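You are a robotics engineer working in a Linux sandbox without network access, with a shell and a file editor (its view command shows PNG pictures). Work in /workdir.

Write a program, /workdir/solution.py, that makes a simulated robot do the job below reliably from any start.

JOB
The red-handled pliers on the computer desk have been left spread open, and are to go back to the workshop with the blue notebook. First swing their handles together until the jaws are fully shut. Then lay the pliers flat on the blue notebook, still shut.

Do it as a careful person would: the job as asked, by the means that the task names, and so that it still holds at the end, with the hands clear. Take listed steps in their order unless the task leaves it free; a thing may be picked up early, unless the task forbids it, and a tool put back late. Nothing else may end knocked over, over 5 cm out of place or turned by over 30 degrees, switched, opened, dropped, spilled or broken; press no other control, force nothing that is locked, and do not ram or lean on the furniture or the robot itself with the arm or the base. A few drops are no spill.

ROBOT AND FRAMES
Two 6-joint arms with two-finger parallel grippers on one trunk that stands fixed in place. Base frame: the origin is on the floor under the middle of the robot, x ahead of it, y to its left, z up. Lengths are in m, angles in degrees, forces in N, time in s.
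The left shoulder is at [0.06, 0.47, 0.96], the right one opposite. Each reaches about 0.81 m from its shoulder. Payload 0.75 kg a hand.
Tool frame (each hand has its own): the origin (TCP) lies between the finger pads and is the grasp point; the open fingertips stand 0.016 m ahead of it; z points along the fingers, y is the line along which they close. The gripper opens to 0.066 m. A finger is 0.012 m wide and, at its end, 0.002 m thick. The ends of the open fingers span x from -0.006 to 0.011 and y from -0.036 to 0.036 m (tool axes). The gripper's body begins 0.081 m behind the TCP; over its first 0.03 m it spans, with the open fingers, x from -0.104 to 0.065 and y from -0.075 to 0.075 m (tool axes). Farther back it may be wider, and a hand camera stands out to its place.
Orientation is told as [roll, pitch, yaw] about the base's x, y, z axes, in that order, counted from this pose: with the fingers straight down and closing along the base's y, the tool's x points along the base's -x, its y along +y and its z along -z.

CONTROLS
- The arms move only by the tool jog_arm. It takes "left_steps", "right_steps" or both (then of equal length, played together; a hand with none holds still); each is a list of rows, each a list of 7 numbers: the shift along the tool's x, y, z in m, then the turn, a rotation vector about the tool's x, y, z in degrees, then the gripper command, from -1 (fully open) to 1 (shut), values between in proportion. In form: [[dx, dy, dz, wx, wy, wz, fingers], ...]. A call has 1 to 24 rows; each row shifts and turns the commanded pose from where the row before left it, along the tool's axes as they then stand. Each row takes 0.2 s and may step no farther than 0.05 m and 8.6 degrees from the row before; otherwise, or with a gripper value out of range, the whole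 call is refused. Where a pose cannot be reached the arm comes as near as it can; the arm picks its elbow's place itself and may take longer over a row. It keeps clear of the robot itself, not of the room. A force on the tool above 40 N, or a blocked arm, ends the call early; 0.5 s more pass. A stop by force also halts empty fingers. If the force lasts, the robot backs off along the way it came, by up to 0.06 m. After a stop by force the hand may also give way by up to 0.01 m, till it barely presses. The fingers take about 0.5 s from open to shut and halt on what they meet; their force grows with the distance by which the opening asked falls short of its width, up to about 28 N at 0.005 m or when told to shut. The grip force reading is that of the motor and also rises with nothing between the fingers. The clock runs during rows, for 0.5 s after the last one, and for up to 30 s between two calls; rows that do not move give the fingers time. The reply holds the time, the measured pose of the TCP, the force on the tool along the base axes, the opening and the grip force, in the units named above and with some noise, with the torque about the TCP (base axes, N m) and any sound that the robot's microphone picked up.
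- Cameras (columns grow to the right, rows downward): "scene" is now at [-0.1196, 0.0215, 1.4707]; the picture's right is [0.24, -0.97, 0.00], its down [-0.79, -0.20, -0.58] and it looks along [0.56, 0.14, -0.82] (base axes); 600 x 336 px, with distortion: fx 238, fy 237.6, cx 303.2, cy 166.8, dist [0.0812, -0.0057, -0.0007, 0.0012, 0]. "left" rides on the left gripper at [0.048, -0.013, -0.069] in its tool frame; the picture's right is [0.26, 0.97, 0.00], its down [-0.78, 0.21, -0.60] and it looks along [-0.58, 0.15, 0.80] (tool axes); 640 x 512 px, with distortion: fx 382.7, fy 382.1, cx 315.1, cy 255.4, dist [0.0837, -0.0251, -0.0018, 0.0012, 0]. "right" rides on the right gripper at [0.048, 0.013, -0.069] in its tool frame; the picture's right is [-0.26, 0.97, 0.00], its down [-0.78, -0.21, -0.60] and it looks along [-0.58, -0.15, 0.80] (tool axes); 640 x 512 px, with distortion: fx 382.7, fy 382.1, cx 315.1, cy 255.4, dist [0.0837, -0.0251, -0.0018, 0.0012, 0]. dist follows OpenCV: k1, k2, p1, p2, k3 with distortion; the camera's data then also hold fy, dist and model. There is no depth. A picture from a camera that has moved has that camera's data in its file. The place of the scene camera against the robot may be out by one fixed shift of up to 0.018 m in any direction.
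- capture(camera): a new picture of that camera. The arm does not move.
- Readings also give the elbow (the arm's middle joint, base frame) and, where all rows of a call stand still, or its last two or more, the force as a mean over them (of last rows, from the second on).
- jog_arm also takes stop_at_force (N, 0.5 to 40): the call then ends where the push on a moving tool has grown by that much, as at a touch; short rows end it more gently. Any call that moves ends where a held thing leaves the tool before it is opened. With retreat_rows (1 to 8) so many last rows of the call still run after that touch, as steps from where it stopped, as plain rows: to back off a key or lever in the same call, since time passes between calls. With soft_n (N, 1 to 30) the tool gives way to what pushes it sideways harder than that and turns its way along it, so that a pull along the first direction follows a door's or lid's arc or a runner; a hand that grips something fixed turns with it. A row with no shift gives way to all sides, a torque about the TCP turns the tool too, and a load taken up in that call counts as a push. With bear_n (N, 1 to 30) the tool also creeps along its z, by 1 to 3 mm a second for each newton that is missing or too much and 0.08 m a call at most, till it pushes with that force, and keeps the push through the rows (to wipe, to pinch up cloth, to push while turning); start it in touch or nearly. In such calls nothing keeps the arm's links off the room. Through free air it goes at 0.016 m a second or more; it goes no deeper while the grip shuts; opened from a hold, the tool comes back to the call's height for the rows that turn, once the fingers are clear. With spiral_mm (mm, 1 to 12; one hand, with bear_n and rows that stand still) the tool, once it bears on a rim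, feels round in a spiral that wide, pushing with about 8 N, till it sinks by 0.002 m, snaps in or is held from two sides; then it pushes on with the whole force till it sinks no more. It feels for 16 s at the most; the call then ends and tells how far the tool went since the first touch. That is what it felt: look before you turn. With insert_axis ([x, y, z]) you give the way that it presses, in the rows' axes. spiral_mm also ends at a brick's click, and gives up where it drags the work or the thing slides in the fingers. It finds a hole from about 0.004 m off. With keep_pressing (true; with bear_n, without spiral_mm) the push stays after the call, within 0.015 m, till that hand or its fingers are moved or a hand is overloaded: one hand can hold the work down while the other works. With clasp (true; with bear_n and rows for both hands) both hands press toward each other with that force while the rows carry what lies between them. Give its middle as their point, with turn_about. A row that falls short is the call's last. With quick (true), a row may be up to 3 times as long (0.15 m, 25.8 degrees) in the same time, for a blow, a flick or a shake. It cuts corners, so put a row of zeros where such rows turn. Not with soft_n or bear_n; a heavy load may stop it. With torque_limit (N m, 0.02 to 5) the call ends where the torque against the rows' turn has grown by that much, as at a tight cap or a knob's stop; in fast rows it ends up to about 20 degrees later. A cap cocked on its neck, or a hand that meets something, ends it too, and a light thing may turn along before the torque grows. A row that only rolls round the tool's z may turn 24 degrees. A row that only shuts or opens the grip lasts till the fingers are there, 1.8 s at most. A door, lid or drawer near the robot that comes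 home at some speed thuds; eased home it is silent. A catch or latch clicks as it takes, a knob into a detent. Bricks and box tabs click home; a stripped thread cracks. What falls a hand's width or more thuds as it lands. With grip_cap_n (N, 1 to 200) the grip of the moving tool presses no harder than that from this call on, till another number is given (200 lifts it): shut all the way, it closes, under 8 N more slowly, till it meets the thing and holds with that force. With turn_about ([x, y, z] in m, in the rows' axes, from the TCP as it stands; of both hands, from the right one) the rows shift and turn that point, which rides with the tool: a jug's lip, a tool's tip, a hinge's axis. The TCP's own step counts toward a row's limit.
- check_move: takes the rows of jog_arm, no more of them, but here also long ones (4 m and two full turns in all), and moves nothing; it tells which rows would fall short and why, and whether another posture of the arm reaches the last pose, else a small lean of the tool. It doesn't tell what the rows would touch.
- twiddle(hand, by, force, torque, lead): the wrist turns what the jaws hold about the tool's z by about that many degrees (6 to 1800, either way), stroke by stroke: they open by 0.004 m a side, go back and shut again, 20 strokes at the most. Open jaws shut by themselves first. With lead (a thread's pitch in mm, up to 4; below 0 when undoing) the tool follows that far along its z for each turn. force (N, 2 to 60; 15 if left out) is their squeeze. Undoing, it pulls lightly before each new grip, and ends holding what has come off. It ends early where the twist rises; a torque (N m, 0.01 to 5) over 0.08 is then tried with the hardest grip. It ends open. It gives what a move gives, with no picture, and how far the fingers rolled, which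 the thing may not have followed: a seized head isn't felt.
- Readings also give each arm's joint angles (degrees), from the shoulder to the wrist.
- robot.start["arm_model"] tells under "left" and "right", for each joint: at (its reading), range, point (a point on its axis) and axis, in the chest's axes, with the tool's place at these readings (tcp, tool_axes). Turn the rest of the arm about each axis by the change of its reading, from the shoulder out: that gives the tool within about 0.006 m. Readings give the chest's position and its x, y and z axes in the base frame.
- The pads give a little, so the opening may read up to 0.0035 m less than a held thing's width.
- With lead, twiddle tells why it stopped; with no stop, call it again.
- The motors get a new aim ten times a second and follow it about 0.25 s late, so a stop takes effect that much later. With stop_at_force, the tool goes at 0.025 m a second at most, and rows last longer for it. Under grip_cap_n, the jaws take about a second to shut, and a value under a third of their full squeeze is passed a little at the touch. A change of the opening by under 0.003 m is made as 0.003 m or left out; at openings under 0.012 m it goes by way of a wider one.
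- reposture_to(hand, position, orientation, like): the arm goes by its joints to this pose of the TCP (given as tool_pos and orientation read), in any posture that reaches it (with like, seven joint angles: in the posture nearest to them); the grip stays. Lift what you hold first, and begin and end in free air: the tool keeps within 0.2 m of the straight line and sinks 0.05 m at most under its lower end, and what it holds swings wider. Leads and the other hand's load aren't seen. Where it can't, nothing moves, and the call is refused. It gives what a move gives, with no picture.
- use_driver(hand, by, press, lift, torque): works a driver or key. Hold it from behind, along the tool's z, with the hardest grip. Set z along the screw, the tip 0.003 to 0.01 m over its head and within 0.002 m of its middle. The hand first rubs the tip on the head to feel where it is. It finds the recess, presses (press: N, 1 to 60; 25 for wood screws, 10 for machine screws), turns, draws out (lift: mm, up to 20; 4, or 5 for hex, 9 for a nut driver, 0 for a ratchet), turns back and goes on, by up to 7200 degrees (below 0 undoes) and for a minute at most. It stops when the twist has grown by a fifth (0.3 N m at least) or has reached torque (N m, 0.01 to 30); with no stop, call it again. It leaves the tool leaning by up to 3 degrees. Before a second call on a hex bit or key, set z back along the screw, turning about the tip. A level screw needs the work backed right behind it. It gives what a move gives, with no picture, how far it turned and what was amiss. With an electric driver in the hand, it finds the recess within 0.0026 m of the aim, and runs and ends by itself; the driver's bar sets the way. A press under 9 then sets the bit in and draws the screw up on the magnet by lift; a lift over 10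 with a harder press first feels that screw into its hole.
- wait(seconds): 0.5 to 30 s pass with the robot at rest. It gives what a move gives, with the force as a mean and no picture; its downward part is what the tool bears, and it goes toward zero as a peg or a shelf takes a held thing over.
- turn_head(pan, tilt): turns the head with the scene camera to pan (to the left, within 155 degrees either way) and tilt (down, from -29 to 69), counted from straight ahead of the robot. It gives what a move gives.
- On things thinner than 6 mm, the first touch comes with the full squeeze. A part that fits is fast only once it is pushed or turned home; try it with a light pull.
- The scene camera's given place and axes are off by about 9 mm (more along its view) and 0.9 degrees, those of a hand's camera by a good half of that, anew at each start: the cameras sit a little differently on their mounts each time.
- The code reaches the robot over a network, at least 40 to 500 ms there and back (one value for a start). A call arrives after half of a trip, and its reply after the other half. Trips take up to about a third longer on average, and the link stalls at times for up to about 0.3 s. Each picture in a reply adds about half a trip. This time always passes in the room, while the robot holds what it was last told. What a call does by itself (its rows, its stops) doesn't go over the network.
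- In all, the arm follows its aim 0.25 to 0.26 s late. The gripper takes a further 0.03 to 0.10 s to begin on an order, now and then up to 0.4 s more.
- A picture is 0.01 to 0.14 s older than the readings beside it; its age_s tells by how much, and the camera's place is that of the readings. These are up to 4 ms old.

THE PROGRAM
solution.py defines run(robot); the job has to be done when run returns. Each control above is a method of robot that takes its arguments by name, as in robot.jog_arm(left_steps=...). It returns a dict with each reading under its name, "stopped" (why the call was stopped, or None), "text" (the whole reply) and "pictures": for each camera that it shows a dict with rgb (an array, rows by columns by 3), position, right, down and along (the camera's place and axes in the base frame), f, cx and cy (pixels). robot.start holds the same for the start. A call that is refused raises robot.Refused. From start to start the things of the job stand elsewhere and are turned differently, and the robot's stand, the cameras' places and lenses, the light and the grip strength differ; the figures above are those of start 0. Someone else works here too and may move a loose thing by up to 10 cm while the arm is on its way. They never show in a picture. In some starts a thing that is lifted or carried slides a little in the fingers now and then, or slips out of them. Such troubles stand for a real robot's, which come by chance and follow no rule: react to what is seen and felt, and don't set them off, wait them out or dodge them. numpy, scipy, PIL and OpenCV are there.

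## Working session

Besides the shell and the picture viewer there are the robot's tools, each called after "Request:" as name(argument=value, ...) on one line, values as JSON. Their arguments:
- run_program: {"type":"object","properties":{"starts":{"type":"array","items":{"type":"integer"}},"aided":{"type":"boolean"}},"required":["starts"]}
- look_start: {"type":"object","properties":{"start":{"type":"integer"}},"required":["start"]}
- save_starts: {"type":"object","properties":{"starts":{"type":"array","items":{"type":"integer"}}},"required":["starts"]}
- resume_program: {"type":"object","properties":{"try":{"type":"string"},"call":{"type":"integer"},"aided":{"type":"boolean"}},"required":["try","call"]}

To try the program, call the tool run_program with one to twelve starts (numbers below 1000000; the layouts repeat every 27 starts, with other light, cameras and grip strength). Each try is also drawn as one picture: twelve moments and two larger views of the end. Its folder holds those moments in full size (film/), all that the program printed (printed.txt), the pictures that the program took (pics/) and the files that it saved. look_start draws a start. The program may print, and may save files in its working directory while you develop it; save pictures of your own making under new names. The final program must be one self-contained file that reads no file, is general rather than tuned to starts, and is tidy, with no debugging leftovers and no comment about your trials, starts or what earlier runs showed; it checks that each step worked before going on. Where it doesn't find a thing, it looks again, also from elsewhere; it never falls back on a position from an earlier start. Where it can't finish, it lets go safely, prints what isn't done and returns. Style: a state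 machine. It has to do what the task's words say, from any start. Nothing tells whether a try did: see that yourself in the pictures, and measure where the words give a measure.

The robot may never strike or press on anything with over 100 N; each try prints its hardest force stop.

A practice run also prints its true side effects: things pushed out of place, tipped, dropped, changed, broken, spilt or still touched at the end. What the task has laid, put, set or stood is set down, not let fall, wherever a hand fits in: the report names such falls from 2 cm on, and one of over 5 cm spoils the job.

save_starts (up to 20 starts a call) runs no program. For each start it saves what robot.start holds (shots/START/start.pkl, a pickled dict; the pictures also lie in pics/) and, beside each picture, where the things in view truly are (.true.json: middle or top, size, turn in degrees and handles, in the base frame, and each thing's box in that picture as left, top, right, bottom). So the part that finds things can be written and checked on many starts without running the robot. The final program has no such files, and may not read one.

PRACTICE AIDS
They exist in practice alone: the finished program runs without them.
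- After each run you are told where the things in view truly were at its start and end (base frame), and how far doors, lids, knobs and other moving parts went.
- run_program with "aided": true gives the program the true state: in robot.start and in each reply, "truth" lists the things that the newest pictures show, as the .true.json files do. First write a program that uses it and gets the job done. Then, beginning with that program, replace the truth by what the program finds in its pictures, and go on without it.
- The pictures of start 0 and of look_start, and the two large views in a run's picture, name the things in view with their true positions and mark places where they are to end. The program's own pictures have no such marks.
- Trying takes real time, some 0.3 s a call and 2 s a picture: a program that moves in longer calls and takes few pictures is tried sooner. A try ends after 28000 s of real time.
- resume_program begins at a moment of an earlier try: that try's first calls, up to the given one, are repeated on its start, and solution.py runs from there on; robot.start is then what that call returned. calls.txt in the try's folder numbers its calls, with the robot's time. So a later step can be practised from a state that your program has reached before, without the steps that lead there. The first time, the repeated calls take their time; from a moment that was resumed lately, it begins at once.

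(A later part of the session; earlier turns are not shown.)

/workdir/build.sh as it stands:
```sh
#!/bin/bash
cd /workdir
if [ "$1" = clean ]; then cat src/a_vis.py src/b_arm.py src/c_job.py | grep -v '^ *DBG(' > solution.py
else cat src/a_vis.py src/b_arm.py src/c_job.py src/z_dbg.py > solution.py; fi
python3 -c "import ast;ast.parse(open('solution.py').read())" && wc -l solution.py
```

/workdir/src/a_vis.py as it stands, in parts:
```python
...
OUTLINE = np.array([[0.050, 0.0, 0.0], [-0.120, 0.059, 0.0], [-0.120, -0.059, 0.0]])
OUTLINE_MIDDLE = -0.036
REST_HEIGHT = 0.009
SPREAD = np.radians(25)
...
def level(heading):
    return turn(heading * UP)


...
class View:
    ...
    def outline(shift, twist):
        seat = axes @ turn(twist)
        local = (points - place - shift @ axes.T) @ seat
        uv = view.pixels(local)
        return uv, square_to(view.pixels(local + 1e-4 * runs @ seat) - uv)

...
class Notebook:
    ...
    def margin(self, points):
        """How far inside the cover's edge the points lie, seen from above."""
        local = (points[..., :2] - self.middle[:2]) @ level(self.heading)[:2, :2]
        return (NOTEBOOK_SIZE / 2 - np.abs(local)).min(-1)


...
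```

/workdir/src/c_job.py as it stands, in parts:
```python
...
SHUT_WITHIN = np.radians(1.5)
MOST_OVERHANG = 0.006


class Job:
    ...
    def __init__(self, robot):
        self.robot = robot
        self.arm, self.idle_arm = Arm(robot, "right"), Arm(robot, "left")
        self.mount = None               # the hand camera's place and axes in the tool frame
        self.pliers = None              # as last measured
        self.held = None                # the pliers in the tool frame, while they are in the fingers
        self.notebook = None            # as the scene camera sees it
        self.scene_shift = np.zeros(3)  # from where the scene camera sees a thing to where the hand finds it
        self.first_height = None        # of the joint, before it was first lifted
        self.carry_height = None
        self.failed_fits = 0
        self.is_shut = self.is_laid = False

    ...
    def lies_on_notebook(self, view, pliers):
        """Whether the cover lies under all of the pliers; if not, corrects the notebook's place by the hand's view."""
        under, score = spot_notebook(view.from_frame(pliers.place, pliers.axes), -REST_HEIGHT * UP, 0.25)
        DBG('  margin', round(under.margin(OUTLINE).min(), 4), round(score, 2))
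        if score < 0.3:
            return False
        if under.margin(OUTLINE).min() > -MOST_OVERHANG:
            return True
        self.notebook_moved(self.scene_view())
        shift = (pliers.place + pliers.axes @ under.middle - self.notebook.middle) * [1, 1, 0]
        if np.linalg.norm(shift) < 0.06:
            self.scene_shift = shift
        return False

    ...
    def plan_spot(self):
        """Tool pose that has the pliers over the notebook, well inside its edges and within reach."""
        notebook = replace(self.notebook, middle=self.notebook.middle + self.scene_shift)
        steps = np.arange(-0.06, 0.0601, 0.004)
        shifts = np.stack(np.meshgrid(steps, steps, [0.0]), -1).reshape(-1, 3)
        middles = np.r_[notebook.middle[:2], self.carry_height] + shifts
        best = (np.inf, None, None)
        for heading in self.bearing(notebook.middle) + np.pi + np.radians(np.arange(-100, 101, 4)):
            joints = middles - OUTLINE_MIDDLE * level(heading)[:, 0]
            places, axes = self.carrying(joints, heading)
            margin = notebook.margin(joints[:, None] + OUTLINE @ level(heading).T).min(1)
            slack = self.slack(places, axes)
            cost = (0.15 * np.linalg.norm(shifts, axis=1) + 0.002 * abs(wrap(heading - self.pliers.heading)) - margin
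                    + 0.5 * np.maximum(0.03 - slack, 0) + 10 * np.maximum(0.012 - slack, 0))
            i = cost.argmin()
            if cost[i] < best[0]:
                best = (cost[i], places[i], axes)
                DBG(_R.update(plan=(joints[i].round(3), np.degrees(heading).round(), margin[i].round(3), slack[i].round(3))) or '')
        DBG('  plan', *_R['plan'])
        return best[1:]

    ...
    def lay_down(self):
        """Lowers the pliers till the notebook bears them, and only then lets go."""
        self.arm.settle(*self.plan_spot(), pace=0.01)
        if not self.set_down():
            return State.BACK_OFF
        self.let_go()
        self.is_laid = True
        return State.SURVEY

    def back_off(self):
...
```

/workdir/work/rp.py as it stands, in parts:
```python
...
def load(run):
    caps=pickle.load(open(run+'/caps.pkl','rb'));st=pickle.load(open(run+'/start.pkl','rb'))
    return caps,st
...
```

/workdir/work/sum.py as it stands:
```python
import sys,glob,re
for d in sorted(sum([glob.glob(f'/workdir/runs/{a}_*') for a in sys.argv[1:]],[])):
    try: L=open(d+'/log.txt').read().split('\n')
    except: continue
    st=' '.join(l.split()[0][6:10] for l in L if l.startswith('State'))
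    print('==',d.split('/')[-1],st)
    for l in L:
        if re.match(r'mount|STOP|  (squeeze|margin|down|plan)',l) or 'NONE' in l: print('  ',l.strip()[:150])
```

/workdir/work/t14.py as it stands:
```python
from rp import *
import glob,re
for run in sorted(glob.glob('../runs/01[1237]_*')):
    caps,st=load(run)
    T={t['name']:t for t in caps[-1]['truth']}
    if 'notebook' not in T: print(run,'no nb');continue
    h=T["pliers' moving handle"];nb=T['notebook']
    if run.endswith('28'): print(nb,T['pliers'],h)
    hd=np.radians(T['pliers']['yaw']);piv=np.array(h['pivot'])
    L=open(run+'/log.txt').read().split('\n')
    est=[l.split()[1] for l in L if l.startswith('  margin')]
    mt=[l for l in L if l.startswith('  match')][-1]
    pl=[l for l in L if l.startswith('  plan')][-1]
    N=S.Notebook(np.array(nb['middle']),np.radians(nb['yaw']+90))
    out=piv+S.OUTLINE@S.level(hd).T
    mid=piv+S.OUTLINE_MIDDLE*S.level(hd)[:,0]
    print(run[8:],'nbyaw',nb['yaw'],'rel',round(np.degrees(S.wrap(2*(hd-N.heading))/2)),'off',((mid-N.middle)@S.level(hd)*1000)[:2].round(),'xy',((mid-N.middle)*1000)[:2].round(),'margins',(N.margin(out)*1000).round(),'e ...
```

```bash
cd /workdir/work && sed -i "s/nb\['middle'\]/nb['centre']/; /endswith('28')/d" t14.py && python3 t14.py
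```

```text
011_start1 nbyaw 93.0 rel -4 off [-12.  -6.] xy [12.  5.] margins [31. 13.  5.] est ['0.0017'] 0.98 ['0.018', '0.096']
011_start10 nbyaw 0.0 rel 4 off [-0. 10.] xy [9. 1.] margins [20. 15. 22.] est ['0.0128'] 0.97 ['0.018', '0.045']
011_start12 nbyaw 0.0 rel 0 off [-3. 22.] xy [22.  3.] margins [22. -3. 18.] est ['-0.0027'] 0.99 ['0.018', '0.059']
011_start3 nbyaw -84.0 rel 9 off [-1.  4.] xy [ 2. -4.] margins [21. 11. 10.] est ['0.007'] 0.99 ['0.018', '0.121']
011_start9 nbyaw 0.0 rel 2 off [-2. 20.] xy [20.  3.] margins [22.  2. 20.] est ['0.0005'] 0.99 ['0.018', '0.063']
012_start13 nbyaw 0.0 rel -3 off [ 8. 11.] xy [11. -9.] margins [10.  3. 27.] est ['-0.0101', '0.0044'] 0.98 ['0.018', '0.04']
012_start14 nbyaw 0.0 rel 6 off [-3.  2.] xy [1. 3.] margins [22. 12. 11.] est ['0.0064'] 0.99 ['0.018', '0.068']
012_start15 nbyaw 0.0 rel 1 off [-6. -6.] xy [-6.  6.] margins [25. 14. 11.] est ['0.0065'] 0.99 ['0.018', '0.06']
012_start16 nbyaw 0.0 rel -1 off [-9. 16.] xy [17.  9.] margins [28.  0. 11.] est ['-0.0002'] 0.99 ['0.017', '0.037']
012_start17 nbyaw 0.0 rel -1 off [-11.  -1.] xy [-0. 11.] margins [30. 11.  9.] est ['0.0038'] 0.95 ['0.018', '0.058']
012_start18 nbyaw 0.0 rel 2 off [-4.  9.] xy [9. 4.] margins [23. 13. 19.] est ['0.012'] 0.98 ['0.018', '0.041']
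012_start19 nbyaw 0.0 rel -3 off [-9. 12.] xy [13.  8.] margins [27.  1. 10.] est ['0.003'] 0.98 ['0.018', '0.051']
013_start20 nbyaw 0.0 rel 0 off [-4. -4.] xy [-4.  4.] margins [23. 17. 14.] est ['0.0097'] 0.99 ['0.018', '0.066']
013_start21 nbyaw 0.0 rel 3 off [-6.  8.] xy [8. 6.] margins [25. 12. 18.] est ['0.0099'] 0.98 ['0.017', '0.054']
013_start22 nbyaw 0.0 rel -3 off [-5. -2.] xy [-2.  5.] margins [24. 16. 13.] est ['0.0075'] 0.99 ['0.018', '0.064']
013_start23 nbyaw 0.0 rel 2 off [-3.  5.] xy [5. 3.] margins [22. 16. 20.] est ['0.013'] 0.98 ['0.018', '0.047']
013_start24 nbyaw 0.0 rel -3 off [-7. -3.] xy [-3.  7.] margins [26. 17. 11.] est ['0.0098'] 0.97 ['0.018', '0.064']
013_start25 nbyaw 0.0 rel 2 off [-5.  5.] xy [5. 5.] margins [24. 14. 18.] est ['0.01'] 0.98 ['0.017', '0.05']
013_start26 nbyaw 0.0 rel 3 off [-2. 11.] xy [11.  3.] margins [22. 12. 21.] est ['0.0127'] 0.99 ['0.018', '0.057']
013_start27 nbyaw -98.0 rel -1 off [-12.  -0.] xy [12. -2.] margins [31. 10.  8.] est ['0.009'] 0.0 ['0.018', '0.036']
017_start28 nbyaw 93.0 rel -6 off [-19.   2.] xy [19. -3.] margins [38.  6. -3.] est ['-0.0053'] 0.0 ['0.018', '0.097']
017_start29 nbyaw -92.0 rel -2 off [-10.   1.] xy [10. -2.] margins [29. 13.  9.] est ['0.0069'] 0.0 ['0.018', '0.114']
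017_start30 nbyaw -84.0 rel 1 off [ 2. -9.] xy [-3.  8.] margins [17. 22.  8.] est ['0.0065'] 0.13 ['0.018', '0.11']
017_start31 nbyaw 87.0 rel 9 off [ 1. -2.] xy [-1.  2.] margins [19. 14.  4.] est ['0.0043'] 0.11 ['0.018', '0.103']
017_start32 nbyaw 0.0 rel -8 off [ 3. -5.] xy [-5. -2.] margins [17. 12. 16.] est ['0.0105'] 0.98 ['0.016', '0.037']
017_start33 nbyaw 0.0 rel -4 off [-9. -2.] xy [-1.  9.] margins [28. 14.  8.] est ['0.0047'] 0.98 ['0.018', '0.084']
```

```bash
cd /workdir && for r in 011_start12 011_start9 012_start16 012_start13; do echo == $r; grep -v "^ *move\|^ *fit\|track\|spot" runs/$r/log.txt | cut -c1-175 | grep -v "^State.S\|squeeze\|mount" | sed 's/tool\[[^]]*\]//' | tail -22; python3 - <<E
import pickle
st=pickle.load(open('/workdir/runs/$r/start.pkl','rb'))
print([t['centre'] for t in st['truth'] if t['name']=='notebook'])
E
done
```

```text
== 011_start12
  survey [ 0.3718 -0.1349  0.7637] h103.9 z[-0.031  0.026] s24.8  lean[0. 0. 0.] | T [0.36, -0.128, 0.764] [0.02, -0.03, 1.0] 24.9 90.0
  match [ 0.018   0.006  -0.0004] 0.98 105.0
STOPPED stopped in row 16 (right hand): the held thing left the tool; the commanded pose is now the measured one
State.BACK_OFF 26.3
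  survey [ 0.3733 -0.1379  0.7607] h104.3 z[-0.041  0.024] s-0.1  lean[1.3 0.4 0. ] | T [0.362, -0.135, 0.763] [0.01, -0.01, 1.0] -0.0 103.0
  match [ 0.018   0.009  -0.0036] 0.99 105.0
State.GRASP 34.0
  hold 0.0218 23.2 [ 0.3665 -0.1315  0.7637] h104.0 z[ 0.014 -0.011] s0.1  lean[ 1.8  3.2 -0. ] | T [0.363, -0.136, 0.763] [0.01, -0.01, 1.0] 0.0 101.0
State.LIFT 47.7
  hold 0.0216 23.5 [ 0.3655 -0.1327  0.7937] h104.7 z[0.008 0.029] s0.1  lean[ 1.8  3.2 -0. ] | T [0.361, -0.137, 0.792] [0.0, 0.03, 1.0] -0.0 102.0
State.CARRY 50.3
  plan [ 0.566 -0.208  0.796] 270.0 0.018 0.056
  hold 0.0216 23.0 [ 0.4938 -0.1818  0.7934] h-90.2 z[ 0.028 -0.039] s-0.0  lean[ 1.8  3.2 -0. ] | T [0.5, -0.184, 0.799] [-0.01, -0.08, 1.0] -0.0 -92.0
State.CARRY 58.4
  plan [ 0.566 -0.208  0.796] 270.0 0.018 0.059
  hold 0.0216 23.1 [ 0.5667 -0.207   0.7947] h-89.2 z[ 0.019 -0.041] s-0.0  lean[ 1.8  3.2 -0. ] | T [0.572, -0.209, 0.801] [-0.05, -0.08, 1.0] -0.0 -90.0
  notebook [ 0.548 -0.181  0.762] 90.0 0.669 (array([ 0.548, -0.181,  0.762]), 0.669)
State.LAY_DOWN 62.9
  down 0.0283 | T [0.574, -0.208, 0.772] [-0.05, -0.05, 1.0] -0.0 -90.0
  survey [ 0.5731 -0.2085  0.7616] h-90.2 z[0.054 0.016] s0.5  lean[ 1.8  3.2 -0. ] | T [0.575, -0.208, 0.772] [0.0, 0.0, 1.0] -0.0 -90.0
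  notebook [-0.027 -0.018 -0.009] 2.0 0.621 None
  margin -0.0027 0.62
[[0.553, -0.175, 0.756]]
== 011_start9
  scene [ 0.371 -0.121  0.762] 105.0 0.98
  notebook [ 0.572 -0.163  0.762] 90.0 0.833 None
  survey [ 0.359  -0.1367  0.7638] h101.4 z[ 0.037 -0.   ] s25.1  lean[0. 0. 0.] | T [0.36, -0.128, 0.764] [0.02, -0.03, 1.0] 24.9 90.0
  match [-0.009  -0.015   0.0019] 0.97 105.0
  survey [ 0.3666 -0.1437  0.7649] h103.1 z[-0.014  0.028] s-0.1  lean[-1.  -2.8  0. ] | T [0.361, -0.133, 0.763] [0.01, -0.01, 1.0] -0.0 104.0
  match [-0.003  -0.012   0.0011] 0.99 110.0
State.GRASP 37.4
  hold 0.0218 30.1 [ 0.3627 -0.1381  0.7659] h101.1 z[ 0.006 -0.01 ] s0.1  lean[ 0.2 -1.3 -0. ] | T [0.36, -0.136, 0.763] [0.01, -0.01, 1.0] -0.0 102.0
State.LIFT 53.5
  hold 0.0218 29.8 [ 0.3626 -0.1378  0.7978] h101.9 z[0.007 0.03 ] s0.1  lean[ 0.2 -1.3 -0. ] | T [0.36, -0.136, 0.794] [0.01, 0.03, 1.0] -0.0 103.0
State.CARRY 58.1
  plan [ 0.569 -0.211  0.798] 270.0 0.018 0.056
  hold 0.0217 29.5 [ 0.4946 -0.1845  0.7996] h-90.1 z[ 0.039 -0.015] s-0.0  lean[ 0.2 -1.3 -0. ] | T [0.496, -0.183, 0.799] [0.01, -0.03, 1.0] -0.0 -89.0
State.CARRY 66.5
  plan [ 0.569 -0.211  0.798] 270.0 0.018 0.063
  hold 0.0217 29.7 [ 0.5679 -0.2113  0.7971] h-89.3 z[ 0.022 -0.049] s-0.0  lean[ 0.2 -1.3 -0. ] | T [0.57, -0.211, 0.797] [-0.03, -0.05, 1.0] -0.0 -88.0
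  notebook [ 0.572 -0.163  0.762] 90.0 0.629 (array([ 0.572, -0.163,  0.762]), 0.629)
State.LAY_DOWN 70.2
  down 0.0245 | T [0.573, -0.208, 0.773] [-0.04, -0.06, 1.0] -0.0 -88.0
  survey [ 0.5749 -0.2097  0.7678] h-90.1 z[ 0.05  -0.006] s0.1  lean[ 0.2 -1.3 -0. ] | T [0.574, -0.208, 0.772] [0.0, 0.0, 1.0] 0.0 -88.0
  notebook [-0.027 -0.018 -0.009] 0.0 0.594 None
  margin 0.0005 0.59
[[0.553, -0.175, 0.756]]
== 012_start16
  survey [ 0.3647 -0.0846  0.764 ] h106.9 z[ 0.021 -0.006] s25.0  lean[0. 0. 0.] | T [0.36, -0.078, 0.764] [0.02, -0.03, 1.0] 24.9 90.0
  match [0.0021 0.0036 0.0024] 0.98 105.0
STOPPED stopped in row 15 (right hand): the held thing left the tool; the commanded pose is now the measured one
State.BACK_OFF 35.4
  survey [ 0.3732 -0.0922  0.7631] h107.1 z[-0.026  0.034] s-0.1  lean[-1.2 -2.2  0. ] | T [0.363, -0.086, 0.762] [0.0, -0.01, 1.0] 0.0 103.0
  match [ 0.0023  0.0097 -0.0014] 0.99 105.0
State.GRASP 44.5
  hold 0.0215 32.6 [ 0.363  -0.0891  0.7638] h107.7 z[ 0.015 -0.006] s0.1  lean[ 0.6 -1.6 -0. ] | T [0.361, -0.087, 0.762] [0.0, -0.01, 1.0] 0.0 103.0
State.LIFT 59.5
  hold 0.0215 33.1 [ 0.3639 -0.0881  0.7964] h107.9 z[0.001 0.033] s0.1  lean[ 0.6 -1.6 -0. ] | T [0.362, -0.086, 0.794] [-0.03, 0.04, 1.0] -0.0 103.0
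State.CARRY 64.7
  plan [ 0.566 -0.156  0.796] 271.0 0.017 0.037
  hold 0.0215 32.9 [ 0.4923 -0.1333  0.7946] h-91.9 z[0.007 0.011] s0.1  lean[ 0.6 -1.6 -0. ] | T [0.493, -0.132, 0.795] [0.08, 0.07, 0.99] 0.0 -94.0
State.CARRY 73.6
  plan [ 0.566 -0.156  0.796] 271.0 0.017 0.037
  hold 0.0215 32.5 [ 0.5657 -0.1537  0.7961] h-87.6 z[-0.01  -0.012] s0.1  lean[ 0.6 -1.6 -0. ] | T [0.566, -0.152, 0.795] [0.06, 0.11, 0.99] -0.0 -91.0
  notebook [ 0.563 -0.13   0.762] 90.0 0.638 (array([ 0.563, -0.13 ,  0.762]), 0.638)
State.LAY_DOWN 78.8
  down 0.0241 | T [0.569, -0.152, 0.772] [0.02, -0.02, 1.0] 0.3 -92.0
  survey [ 0.5672 -0.1542  0.7667] h-87.5 z[0.015 0.002] s0.3  lean[ 0.6 -1.6 -0. ] | T [0.569, -0.152, 0.772] [0.0, 0.0, 1.0] 0.2 -91.0
  notebook [-0.021 -0.012 -0.009] 4.0 0.626 None
  margin -0.0002 0.63
[[0.553, -0.125, 0.756]]
== 012_start13
  plan [ 0.562 -0.149  0.795] 267.0 0.018 0.038
  hold 0.0218 30.0 [ 0.5627 -0.1493  0.7946] h-92.8 z[-0.005 -0.043] s-0.0  lean[-1.   0.8  0. ] | T [0.565, -0.153, 0.797] [0.06, -0.08, 0.99] -0.0 -97.0
  notebook [ 0.56  -0.139  0.762] 90.0 0.613 (array([ 0.56 , -0.139,  0.762]), 0.613)
State.LAY_DOWN 61.7
  down 0.024 | T [0.567, -0.151, 0.773] [0.06, -0.07, 1.0] -0.0 -97.0
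  survey [ 0.5672 -0.1489  0.7641] h-92.0 z[0.016 0.011] s0.3  lean[-1.   0.8  0. ] | T [0.567, -0.15, 0.772] [0.0, 0.0, 1.0] 0.0 -97.0
  notebook [-0.018 -0.012 -0.009] 10.0 0.622 None
  margin -0.0101 0.62
  notebook [ 0.557 -0.139  0.762] 90.0 0.608 (array([ 0.56 , -0.139,  0.762]), 0.608)
State.GRASP 81.0
  hold 0.0218 30.1 [ 0.5648 -0.1433  0.7681] h-94.5 z[-0.044  0.015] s0.0  lean[-1.   0.8  0. ] | T [0.567, -0.149, 0.772] [0.02, -0.01, 1.0] -0.0 -99.0
State.LIFT 95.2
  hold 0.0218 29.6 [ 0.5643 -0.1433  0.7946] h-94.7 z[-0.008 -0.047] s0.1  lean[-1.   0.8  0. ] | T [0.566, -0.149, 0.799] [0.07, -0.07, 1.0] -0.0 -99.0
State.CARRY 100.0
  plan [ 0.556 -0.167  0.795] 270.0 0.018 0.04
  hold 0.0218 29.5 [ 0.556  -0.1671  0.7969] h-90.0 z[-0.007 -0.038] s0.1  lean[-1.   0.8  0. ] | T [0.559, -0.172, 0.801] [0.07, -0.06, 1.0] -0.0 -94.0
  notebook [ 0.56  -0.139  0.762] 90.0 0.623 (array([ 0.56 , -0.139,  0.762]), 0.623)
State.LAY_DOWN 103.9
  down 0.0294 | T [0.562, -0.171, 0.772] [0.06, -0.05, 1.0] -0.0 -94.0
  survey [ 0.5638 -0.1694  0.7649] h-88.0 z[0.024 0.013] s0.2  lean[-1.   0.8  0. ] | T [0.564, -0.17, 0.772] [0.0, 0.0, 1.0] -0.0 -93.0
  notebook [-0.039 -0.006 -0.009] 6.0 0.609 None
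  margin 0.0044 0.61
[[0.553, -0.125, 0.756]]
```

```bash
cd /workdir && python3 - <<'E'
p='src/a_vis.py';s=open(p).read()
s=s.replace("OUTLINE_MIDDLE = -0.036\n","")
open(p,'w').write(s)
p='src/c_job.py';s=open(p).read()
s=s.replace("MOST_OVERHANG = 0.006\n","""HANDLE_ROOM = 0.005         # more room for the handles than for the jaws: they swing with any error of heading
OVERHANG_STEP, MOST_OVERHANG = 0.002, 0.010     # borne for each time that the pliers were laid, and at most
""")
s=s.replace("""        if under.margin(OUTLINE).min() > -MOST_OVERHANG:""","""        if under.margin(OUTLINE).min() > -min(self.times_laid * OVERHANG_STEP, MOST_OVERHANG):""")
s=s.replace("        self.failed_fits = 0\n        self.is_shut","        self.failed_fits = self.times_laid = 0\n        self.is_shut")
s=s.replace("""        self.is_laid = True
""","""        self.is_laid = True
        self.times_laid += 1
""")
s=s.replace("""        middles = np.r_[notebook.middle[:2], self.carry_height] + shifts
""","""        outline = OUTLINE - [HANDLE_ROOM, 0, 0]
        middles = np.r_[notebook.middle[:2], self.carry_height] + shifts
""")
s=s.replace("""joints = middles - OUTLINE_MIDDLE * level(heading)[:, 0]""","""joints = middles - outline[:2, 0].mean() * level(heading)[:, 0]""")
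s=s.replace("""notebook.margin(joints[:, None] + OUTLINE @ level(heading).T)""","""notebook.margin(joints[:, None] + outline @ level(heading).T)""")
open(p,'w').write(s)
E
grep -n "times_laid\|OUTLINE\|outline" src/c_job.py; ./build.sh
```

```text
61:        self.failed_fits = self.times_laid = 0
145:        DBG('  margin', round(under.margin(OUTLINE).min(), 4), round(score, 2))
148:        if under.margin(OUTLINE).min() > -min(self.times_laid * OVERHANG_STEP, MOST_OVERHANG):
217:        outline = OUTLINE - [HANDLE_ROOM, 0, 0]
221:            joints = middles - outline[:2, 0].mean() * level(heading)[:, 0]
223:            margin = notebook.margin(joints[:, None] + outline @ level(heading).T).min(1)
370:        self.times_laid += 1
985 solution.py
```

Request:
run_program(starts=[54,55,56,57,58,61], aided=true)

```text
start 54: the program ran to its end; ended at 83 s after 50 calls; force stops 0; side effects: none; picture: runs/018_start54/film.png
truly, at the start (base frame, m): pliers' moving handle middle [0.46, -0.116, 0.762], turned to 24.9 degrees (shut 0.0, open 25.0); pliers middle [0.385, -0.114, 0.764], turned 90.0 degrees; notebook middle [0.629, -0.165, 0.756], turned -98.0 degrees; keyboard enter key middle [0.374, 0.211, 0.774], slid to -0.0 (shut 0.0, open 0.003); loose data lead middle [0.458, 0.184, 0.778]; loose cable tie middle [0.438, -0.025, 0.754]; computer mouse middle [0.3, -0.21, 0.77], turned 0.0 degrees; loose cable tie middle [0.428, -0.078, 0.754]; computer keyboard middle [0.363, 0.263, 0.765], turned -92.0 degrees; video plug middle [0.503, 0.187, 0.758], turned -30.0 degrees; mouse mat middle [0.359, -0.13, 0.751], turned 0.0 degrees; monitor power button middle [0.701, -0.02, 0.809], slid to -0.0 (shut 0.0, open 0.003); keyboard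 F3 key middle [0.445, 0.402, 0.777], slid to -0.0 (shut 0.0, open 0.003); computer monitor middle [0.709, 0.215, 0.932], turned -90.0 degrees; keyboard F2 key middle [0.445, 0.422, 0.777], slid to -0.0 (shut 0.0, open 0.003)
truly, at the end (base frame, m): pliers' moving handle middle [0.663, -0.132, 0.772], turned to 0.0 degrees (shut 0.0, open 25.0); pliers middle [0.635, -0.183, 0.772], turned 171.0 degrees; notebook middle [0.629, -0.165, 0.756], turned -98.0 degrees; loose cable tie middle [0.427, -0.077, 0.754]; loose cable tie middle [0.438, -0.025, 0.754]; monitor power button middle [0.701, -0.02, 0.809], slid to -0.0 (shut 0.0, open 0.003); mouse mat middle [0.359, -0.13, 0.751], turned 0.0 degrees; computer monitor plug middle [0.825, -0.15, 0.87], turned -90.0 degrees; computer monitor cord middle [0.782, -0.053, 0.778]; computer mouse middle [0.3, -0.21, 0.77], turned 0.0 degrees; keyboard enter key middle [0.374, 0.211, 0.774], slid to -0.0 (shut 0.0, open 0.003); computer keyboard middle [0.363, 0.263, 0.765], turned -92.0 degrees; loose data lead middle [0.458, 0.184, 0.778]; keyboard F3 key middle [0.445, 0.402, 0.777], slid to -0.0 (shut 0.0, open 0.003); keyboard F2 key middle [0.445, 0.422, 0.777], slid to -0.0 (shut 0.0, open 0.003); video plug middle [0.503, 0.187, 0.758], turned -30.0 degrees
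truly, parts that move: pliers' moving handle turns from 0 (shut) to 25 (open) degrees: 24.9 at the start, -0 to 24.9 on the way, 0 at the end; keyboard enter key slides from 0 (shut) to 3 (open) mm: -0 at the start, -0 to -0 on the way, -0 at the end; monitor power button slides from 0 (shut) to 3 (open) mm: -0 at the start, -0 to -0 on the way, -0 at the end; keyboard F3 key slides from 0 (shut) to 3 (open) mm: -0 at the start, -0 to -0 on the way, -0 at the end; keyboard F2 key slides from 0 (shut) to 3 (open) mm: -0 at the start, -0 to -0 on the way, -0 at the end; desk upper drawer slides from 0 (shut) to 362 (open) mm: 0 at the start, 0 to 0 on the way, 0 at the end

start 55: the program ran to its end; ended at 76 s after 49 calls; force stops 0; side effects: none; picture: runs/018_start55/film.png
truly, at the start (base frame, m): pliers' moving handle middle [0.408, -0.116, 0.762], turned to 23.9 degrees (shut 0.0, open 25.0); pliers middle [0.334, -0.113, 0.764], turned 90.0 degrees; notebook middle [0.568, -0.188, 0.756], turned 93.0 degrees; loose cable tie middle [0.388, -0.025, 0.754]; loose data lead middle [0.408, 0.184, 0.778]; keyboard enter key middle [0.324, 0.211, 0.774], slid to -0.0 (shut 0.0, open 0.003); loose cable tie middle [0.377, -0.077, 0.754]; loose cable tie middle [0.248, -0.071, 0.754]; video plug middle [0.453, 0.187, 0.758], turned -30.0 degrees; computer mouse middle [0.25, -0.21, 0.77], turned 0.0 degrees; computer keyboard middle [0.313, 0.263, 0.765], turned -92.0 degrees; mouse mat middle [0.309, -0.13, 0.751], turned 0.0 degrees; monitor power button middle [0.651, -0.02, 0.809], slid to -0.0 (shut 0.0, open 0.003); computer monitor middle [0.659, 0.215, 0.932], turned -90.0 degrees; keyboard F3 key middle [0.395, 0.402, 0.777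], slid to -0.0 (shut 0.0, open 0.003); keyboard F2 key middle [0.395, 0.422, 0.777], slid to -0.0 (shut 0.0, open 0.003)
truly, at the end (base frame, m): pliers' moving handle middle [0.589, -0.154, 0.772], turned to 0.0 degrees (shut 0.0, open 25.0); pliers middle [0.569, -0.208, 0.772], turned 179.0 degrees; notebook middle [0.568, -0.188, 0.756], turned 93.0 degrees; loose cable tie middle [0.377, -0.077, 0.754]; loose cable tie middle [0.388, -0.025, 0.754]; mouse mat middle [0.309, -0.13, 0.751], turned 0.0 degrees; monitor power button middle [0.651, -0.02, 0.809], slid to -0.0 (shut 0.0, open 0.003); computer mouse middle [0.25, -0.21, 0.77], turned 0.0 degrees; computer monitor plug middle [0.775, -0.15, 0.87], turned -90.0 degrees; computer power button middle [0.354, 0.547, 1.085], slid to -0.0 (shut 0.0, open 0.003); keyboard enter key middle [0.324, 0.211, 0.774], slid to -0.0 (shut 0.0, open 0.003); loose cable tie middle [0.249, -0.071, 0.754]; computer monitor cord middle [0.732, -0.053, 0.778]; computer keyboard middle [0.313, 0.263, 0.765], turned -92.0 degrees; loose data lead middle [0.408, 0.184, 0.778]; keyboard F3 key middle [0.395, 0.402, 0.777], slid to -0.0 (shut 0.0, open 0.003)
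truly, parts that move: pliers' moving handle turns from 0 (shut) to 25 (open) degrees: 23.9 at the start, -0 to 23.9 on the way, 0 at the end; keyboard enter key slides from 0 (shut) to 3 (open) mm: -0 at the start, -0 to -0 on the way, -0 at the end; monitor power button slides from 0 (shut) to 3 (open) mm: -0 at the start, -0 to -0 on the way, -0 at the end; keyboard F3 key slides from 0 (shut) to 3 (open) mm: -0 at the start, -0 to -0 on the way, -0 at the end; keyboard F2 key slides from 0 (shut) to 3 (open) mm: -0 at the start, -0 to -0 on the way, -0 at the end; keyboard F1 key slides from 0 (shut) to 3 (open) mm: -0 at the start, -0 to -0 on the way, -0 at the end; keyboard escape key slides from 0 (shut) to 3 (open) mm: -0 at the start, -0 to -0 on the way, -0 at the end; computer power button slides from 0 (shut) to 3 (open) mm: -0 at the start, -0 to -0 on the way, -0 at the end
SHUT: stopped in row 16 (right hand): the held thing left the tool; the commanded pose is now the measured one

start 56: the program ran to its end; ended at 87 s after 52 calls; force stops 0; side effects: none; picture: runs/018_start56/film.png
truly, at the start (base frame, m): pliers' moving handle middle [0.41, -0.116, 0.762], turned to 24.9 degrees (shut 0.0, open 25.0); pliers middle [0.335, -0.114, 0.764], turned 90.0 degrees; notebook middle [0.582, -0.203, 0.756], turned -92.0 degrees; computer mouse middle [0.25, -0.21, 0.77], turned 0.0 degrees; loose cable tie middle [0.248, -0.071, 0.754]; mouse mat middle [0.309, -0.13, 0.751], turned 0.0 degrees; loose cable tie middle [0.388, -0.025, 0.754]; loose cable tie middle [0.378, -0.078, 0.754]; keyboard enter key middle [0.324, 0.211, 0.774], slid to -0.0 (shut 0.0, open 0.003); loose data lead middle [0.408, 0.184, 0.778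]; video plug middle [0.453, 0.187, 0.758], turned -30.0 degrees; computer keyboard middle [0.313, 0.263, 0.765], turned -92.0 degrees; monitor power button middle [0.651, -0.02, 0.809], slid to -0.0 (shut 0.0, open 0.003)
truly, at the end (base frame, m): pliers' moving handle middle [0.611, -0.176, 0.772], turned to 0.0 degrees (shut 0.0, open 25.0); pliers middle [0.588, -0.228, 0.772], turned 176.0 degrees; notebook middle [0.582, -0.203, 0.756], turned -92.0 degrees; loose cable tie middle [0.378, -0.078, 0.754]; monitor power button middle [0.651, -0.02, 0.809], slid to -0.0 (shut 0.0, open 0.003); mouse mat middle [0.309, -0.13, 0.751], turned 0.0 degrees; loose cable tie middle [0.388, -0.025, 0.754]; computer monitor plug middle [0.775, -0.15, 0.87], turned -90.0 degrees; computer mouse middle [0.25, -0.21, 0.77], turned 0.0 degrees; computer monitor cord middle [0.732, -0.053, 0.778]; computer power button middle [0.354, 0.547, 1.085], slid to -0.0 (shut 0.0, open 0.003); keyboard enter key middle [0.324, 0.211, 0.774], slid to -0.0 (shut 0.0, open 0.003); computer keyboard middle [0.313, 0.263, 0.765], turned -92.0 degrees; loose data lead middle [0.408, 0.184, 0.778]; loose cable tie middle [0.249, -0.071, 0.754]; keyboard F3 key middle [0.395, 0.402, 0.777], slid to -0.0 (shut 0.0, open 0.003)
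truly, parts that move: pliers' moving handle turns from 0 (shut) to 25 (open) degrees: 24.9 at the start, -0 to 24.9 on the way, 0 at the end; keyboard enter key slides from 0 (shut) to 3 (open) mm: -0 at the start, -0 to -0 on the way, -0 at the end; monitor power button slides from 0 (shut) to 3 (open) mm: -0 at the start, -0 to -0 on the way, -0 at the end; computer power button slides from 0 (shut) to 3 (open) mm: -0 at the start, -0 to -0 on the way, -0 at the end; keyboard F3 key slides from 0 (shut) to 3 (open) mm: -0 at the start, -0 to -0 on the way, -0 at the end; keyboard F2 key slides from 0 (shut) to 3 (open) mm: -0 at the start, -0 to -0 on the way, -0 at the end; keyboard F1 key slides from 0 (shut) to 3 (open) mm: -0 at the start, -0 to -0 on the way, -0 at the end

start 57: the program ran to its end; ended at 86 s after 48 calls; force stops 0; side effects: none; picture: runs/018_start57/film.png
truly, at the start (base frame, m): pliers' moving handle middle [0.408, -0.117, 0.762], turned to 24.0 degrees (shut 0.0, open 25.0); pliers middle [0.334, -0.113, 0.764], turned 90.0 degrees; notebook middle [0.568, -0.168, 0.756], turned -84.0 degrees; loose cable tie middle [0.388, -0.025, 0.754]; loose cable tie middle [0.377, -0.077, 0.754]; loose cable tie middle [0.248, -0.071, 0.754]; computer mouse middle [0.25, -0.21, 0.77], turned 0.0 degrees; mouse mat middle [0.309, -0.13, 0.751], turned 0.0 degrees; loose data lead middle [0.408, 0.184, 0.778]; keyboard enter key middle [0.324, 0.211, 0.774], slid to -0.0 (shut 0.0, open 0.003); video plug middle [0.453, 0.187, 0.758], turned -30.0 degrees; computer keyboard middle [0.313, 0.263, 0.765], turned -92.0 degrees; monitor power button middle [0.651, -0.02, 0.809], slid to -0.0 (shut 0.0, open 0.003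); computer monitor middle [0.659, 0.215, 0.932], turned -90.0 degrees; computer monitor cord middle [0.732, -0.053, 0.778]; steel coupon middle [0.377, -0.768, 0.805], turned -92.0 degrees
truly, at the end (base frame, m): pliers' moving handle middle [0.581, -0.135, 0.772], turned to -0.0 degrees (shut 0.0, open 25.0); pliers middle [0.571, -0.192, 0.772], turned -170.0 degrees; notebook middle [0.568, -0.168, 0.756], turned -84.0 degrees; loose cable tie middle [0.377, -0.077, 0.754]; loose cable tie middle [0.388, -0.025, 0.754]; mouse mat middle [0.309, -0.13, 0.751], turned 0.0 degrees; monitor power button middle [0.651, -0.02, 0.809], slid to -0.0 (shut 0.0, open 0.003); computer mouse middle [0.25, -0.21, 0.77], turned 0.0 degrees; computer monitor plug middle [0.775, -0.15, 0.87], turned -90.0 degrees; loose cable tie middle [0.249, -0.071, 0.754]; keyboard enter key middle [0.324, 0.211, 0.774], slid to -0.0 (shut 0.0, open 0.003); computer monitor cord middle [0.732, -0.053, 0.778]; computer keyboard middle [0.313, 0.263, 0.765], turned -92.0 degrees; loose data lead middle [0.408, 0.184, 0.778]; keyboard F3 key middle [0.395, 0.402, 0.777], slid to -0.0 (shut 0.0, open 0.003); keyboard F2 key middle [0.395, 0.422, 0.777], slid to -0.0 (shut 0.0, open 0.003)
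truly, parts that move: pliers' moving handle turns from 0 (shut) to 25 (open) degrees: 24 at the start, -0 to 24 on the way, -0 at the end; keyboard enter key slides from 0 (shut) to 3 (open) mm: -0 at the start, -0 to -0 on the way, -0 at the end; monitor power button slides from 0 (shut) to 3 (open) mm: -0 at the start, -0 to -0 on the way, -0 at the end; keyboard F3 key slides from 0 (shut) to 3 (open) mm: -0 at the start, -0 to -0 on the way, -0 at the end; keyboard F2 key slides from 0 (shut) to 3 (open) mm: -0 at the start, -0 to -0 on the way, -0 at the end; keyboard F1 key slides from 0 (shut) to 3 (open) mm: -0 at the start, -0 to -0 on the way, -0 at the end
SHUT: stopped in row 17 (right hand): the held thing left the tool; the commanded pose is now the measured one

start 58: the program ran to its end; ended at 102 s after 63 calls; force stops 0; side effects: none; picture: runs/018_start58/film.png
truly, at the start (base frame, m): pliers' moving handle middle [0.41, -0.116, 0.762], turned to 24.9 degrees (shut 0.0, open 25.0); pliers middle [0.335, -0.114, 0.764], turned 90.0 degrees; notebook middle [0.583, -0.186, 0.756], turned 87.0 degrees; loose cable tie middle [0.388, -0.025, 0.754]; loose cable tie middle [0.378, -0.078, 0.754]; loose data lead middle [0.408, 0.184, 0.778]; mouse mat middle [0.309, -0.13, 0.751], turned 0.0 degrees; keyboard enter key middle [0.324, 0.211, 0.774], slid to -0.0 (shut 0.0, open 0.003); video plug middle [0.453, 0.187, 0.758], turned -30.0 degrees; computer keyboard middle [0.313, 0.263, 0.765], turned -92.0 degrees; computer mouse middle [0.25, -0.21, 0.77], turned 0.0 degrees; monitor power button middle [0.651, -0.02, 0.809], slid to -0.0 (shut 0.0, open 0.003); computer monitor middle [0.659, 0.215, 0.932],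 turned -90.0 degrees; keyboard F3 key middle [0.395, 0.402, 0.777], slid to -0.0 (shut 0.0, open 0.003); computer monitor cord middle [0.732, -0.053, 0.778]; keyboard F2 key middle [0.395, 0.422, 0.777], slid to -0.0 (shut 0.0, open 0.003)
truly, at the end (base frame, m): pliers' moving handle middle [0.589, -0.158, 0.772], turned to -0.0 degrees (shut 0.0, open 25.0); pliers middle [0.57, -0.213, 0.772], turned -180.0 degrees; notebook middle [0.583, -0.186, 0.756], turned 87.0 degrees; loose cable tie middle [0.378, -0.078, 0.754]; mouse mat middle [0.309, -0.13, 0.751], turned 0.0 degrees; loose cable tie middle [0.388, -0.025, 0.754]; monitor power button middle [0.651, -0.02, 0.809], slid to -0.0 (shut 0.0, open 0.003); computer mouse middle [0.25, -0.21, 0.77], turned 0.0 degrees; computer monitor plug middle [0.775, -0.15, 0.87], turned -90.0 degrees; computer power button middle [0.354, 0.547, 1.085], slid to -0.0 (shut 0.0, open 0.003); computer monitor cord middle [0.732, -0.053, 0.778]; keyboard enter key middle [0.324, 0.211, 0.774], slid to -0.0 (shut 0.0, open 0.003); computer keyboard middle [0.313, 0.263, 0.765], turned -92.0 degrees; loose data lead middle [0.408, 0.184, 0.778]; keyboard F3 key middle [0.395, 0.402, 0.777], slid to -0.0 (shut 0.0, open 0.003); keyboard F2 key middle [0.395, 0.422, 0.777], slid to -0.0 (shut 0.0, open 0.003)
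truly, parts that move: pliers' moving handle turns from 0 (shut) to 25 (open) degrees: 24.9 at the start, -0 to 24.9 on the way, -0 at the end; keyboard enter key slides from 0 (shut) to 3 (open) mm: -0 at the start, -0 to -0 on the way, -0 at the end; monitor power button slides from 0 (shut) to 3 (open) mm: -0 at the start, -0 to -0 on the way, -0 at the end; keyboard F3 key slides from 0 (shut) to 3 (open) mm: -0 at the start, -0 to -0 on the way, -0 at the end; keyboard F2 key slides from 0 (shut) to 3 (open) mm: -0 at the start, -0 to -0 on the way, -0 at the end; computer power button slides from 0 (shut) to 3 (open) mm: -0 at the start, -0 to -0 on the way, -0 at the end; keyboard F1 key slides from 0 (shut) to 3 (open) mm: -0 at the start, -0 to -0 on the way, -0 at the end; keyboard escape key slides from 0 (shut) to 3 (open) mm: -0 at the start, -0 to -0 on the way, -0 at the end
LIFT: stopped in row 6 (right hand): the held thing left the tool; the commanded pose is now the measured one

start 61: the program ran to its end; ended at 91 s after 55 calls; force stops 0; side effects: none; picture: runs/018_start61/film.png
truly, at the start (base frame, m): pliers' moving handle middle [0.41, -0.116, 0.762], turned to 24.9 degrees (shut 0.0, open 25.0); pliers middle [0.335, -0.114, 0.764], turned 90.0 degrees; notebook middle [0.553, -0.125, 0.756], turned 0.0 degrees; loose cable tie middle [0.388, -0.025, 0.754]; loose cable tie middle [0.378, -0.078, 0.754]; loose data lead middle [0.408, 0.184, 0.778]; keyboard enter key middle [0.324, 0.211, 0.774], slid to -0.0 (shut 0.0, open 0.003); mouse mat middle [0.309, -0.13, 0.751], turned 0.0 degrees; video plug middle [0.453, 0.187, 0.758], turned -30.0 degrees; computer keyboard middle [0.313, 0.263, 0.765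], turned -92.0 degrees; computer mouse middle [0.25, -0.21, 0.77], turned 0.0 degrees; monitor power button middle [0.651, -0.02, 0.809], slid to -0.0 (shut 0.0, open 0.003); computer monitor middle [0.659, 0.215, 0.932], turned -90.0 degrees; steel coupon middle [0.421, -0.769, 0.805], turned -87.0 degrees; steel coupon middle [0.463, -0.769, 0.805], turned -85.0 degrees; steel coupon middle [0.377, -0.768, 0.805], turned -92.0 degrees
truly, at the end (base frame, m): pliers' moving handle middle [0.526, -0.111, 0.772], turned to 0.0 degrees (shut 0.0, open 25.0); pliers middle [0.582, -0.126, 0.772], turned -85.0 degrees; notebook middle [0.553, -0.125, 0.756], turned 0.0 degrees; computer monitor plug middle [0.775, -0.15, 0.87], turned -90.0 degrees; monitor power button middle [0.651, -0.02, 0.809], slid to -0.0 (shut 0.0, open 0.003); computer monitor cord middle [0.732, -0.053, 0.778]; loose cable tie middle [0.378, -0.078, 0.754]; loose cable tie middle [0.388, -0.025, 0.754]; keyboard enter key middle [0.324, 0.211, 0.774], slid to -0.0 (shut 0.0, open 0.003); mouse mat middle [0.309, -0.13, 0.751], turned 0.0 degrees; computer keyboard middle [0.313, 0.263, 0.765], turned -92.0 degrees; loose data lead middle [0.408, 0.184, 0.778]; computer mouse middle [0.25, -0.21, 0.77], turned 0.0 degrees; keyboard F3 key middle [0.395, 0.402, 0.777], slid to -0.0 (shut 0.0, open 0.003); keyboard F2 key middle [0.395, 0.422, 0.777], slid to -0.0 (shut 0.0, open 0.003); video plug middle [0.453, 0.187, 0.758], turned -30.0 degrees
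truly, parts that move: pliers' moving handle turns from 0 (shut) to 25 (open) degrees: 24.9 at the start, -0 to 24.9 on the way, 0 at the end; keyboard enter key slides from 0 (shut) to 3 (open) mm: -0 at the start, -0 to -0 on the way, -0 at the end; monitor power button slides from 0 (shut) to 3 (open) mm: -0 at the start, -0 to -0 on the way, -0 at the end; keyboard F3 key slides from 0 (shut) to 3 (open) mm: -0 at the start, -0 to -0 on the way, -0 at the end; keyboard F2 key slides from 0 (shut) to 3 (open) mm: -0 at the start, -0 to -0 on the way, -0 at the end; keyboard F1 key slides from 0 (shut) to 3 (open) mm: -0 at the start, -0 to -0 on the way, -0 at the end; keyboard escape key slides from 0 (shut) to 3 (open) mm: -0 at the start, -0 to -0 on the way, -0 at the end
```

```bash
cd /workdir/work && sed -i "s/01\[1237\]_\*/018_*/; s/S.OUTLINE_MIDDLE/-0.035/; s/+-0.035/-0.035/" t14.py && python3 t14.py; python3 sum.py 018 | grep "==\|mount"; grep -h "^  survey" ../runs/018_*/log.txt | sed 's/.* s\(-*[0-9.]*\) tool.*\] \(-*[0-9.]*\) -*[0-9.]*$/\1 \2/' | tr '\n' ';'
```

```text
018_start54 nbyaw -98.0 rel -1 off [-8. -9.] xy [10.  8.] margins [28. 13. 11.] est ['0.0065'] 0.0 ['0.018', '0.029']
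018_start55 nbyaw 93.0 rel -4 off [-1. -5.] xy [1. 5.] margins [21. 18. 15.] est ['0.0137'] 0.13 ['0.018', '0.112']
018_start56 nbyaw -92.0 rel -2 off [-7. -1.] xy [7. 1.] margins [27. 15. 11.] est ['0.0098'] 0.0 ['0.018', '0.106']
018_start57 nbyaw -84.0 rel 4 off [ 1. -1.] xy [-2.  1.] margins [19. 18. 11.] est ['0.0098'] 0.2 ['0.018', '0.114']
018_start58 nbyaw 87.0 rel 3 off [14.  1.] xy [-14.  -1.] margins [ 6. 21. 16.] est ['0.0104'] 0.0 ['0.018', '0.119']
018_start61 nbyaw 0.0 rel 5 off [4. 4.] xy [ 4. -4.] margins [16. 19. 15.] est ['0.0128'] 0.97 ['0.017', '0.053']
== 018_start54 PREP SEAR SURV SHUT SURV GRAS LIFT CARR CARR LAY_ SURV
   mount [-0.0029  0.0067  0.0081] 0.99
== 018_start55 PREP SEAR SURV SHUT BACK SURV GRAS LIFT CARR CARR LAY_ SURV
   mount [0.0038 0.0054 0.0017] 0.99
== 018_start56 PREP SEAR SURV SHUT SURV GRAS LIFT CARR CARR LAY_ SURV
   mount [ 0.0036  0.0001 -0.0014] 0.97
== 018_start57 PREP SEAR SURV SHUT BACK SURV GRAS LIFT CARR CARR LAY_ SURV
   mount [ 0.0032 -0.001   0.0031] 1.0
== 018_start58 PREP SEAR SURV SHUT SURV GRAS LIFT BACK SURV GRAS LIFT CARR CARR LAY_ SURV
   mount [ 0.0039 -0.0036 -0.0042] 0.99
== 018_start61 PREP SEAR SURV SHUT SURV GRAS LIFT CARR CARR LAY_ SURV
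   mount [-0.0059  0.0016 -0.0017] 0.99
25.2 24.9;0.1 -0.0;-0.0 0.0;24.0 23.9;-0.0 -0.0;0.1 0.0;25.2 24.9;-0.1 -0.0;0.1 0.0;24.0 24.0;-0.3 -0.0;-0.2 -0.0;25.3 24.9;0.3 -0.0;-0.2 0.0;0.2 -0.0;25.1 24.9;0.2 0.0;0.4 0.0;
```

```bash
cd /workdir && ./build.sh clean && (python3 -m pyflakes solution.py 2>&1 | head; awk 'length>120{print FILENAME": "FNR": "length}' solution.py; grep -n "DBG\|TRUTH\|truth\|open(\|pickle\|_R\b\|_M\b" solution.py; python3 - <<'E'
import ast,re,collections
s=open('/workdir/solution.py').read()
t=ast.parse(s)
names=collections.Counter(re.findall(r'[A-Za-z_]\w*',s))
defs=set()
for n in ast.walk(t):
    if isinstance(n,(ast.FunctionDef,ast.ClassDef)): defs.add(n.name)
    elif isinstance(n,ast.Name) and isinstance(n.ctx,ast.Store): defs.add(n.id)
    elif isinstance(n,ast.Attribute) and isinstance(n.ctx,ast.Store): defs.add(n.attr)
    elif isinstance(n,ast.alias): defs.add(n.asname or n.name)
print('used once:',[d for d in defs if names[d]==1])
E
)
```

```text
934 solution.py
python3.13: No module named pyflakes
solution.py: 107: 126
solution.py: 344: 123
solution.py: 399: 123
solution.py: 661: 122
used once: ['prepare', 'lift', 'give_up', 'grasp', 'search', 'survey', 'lay_down']
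```

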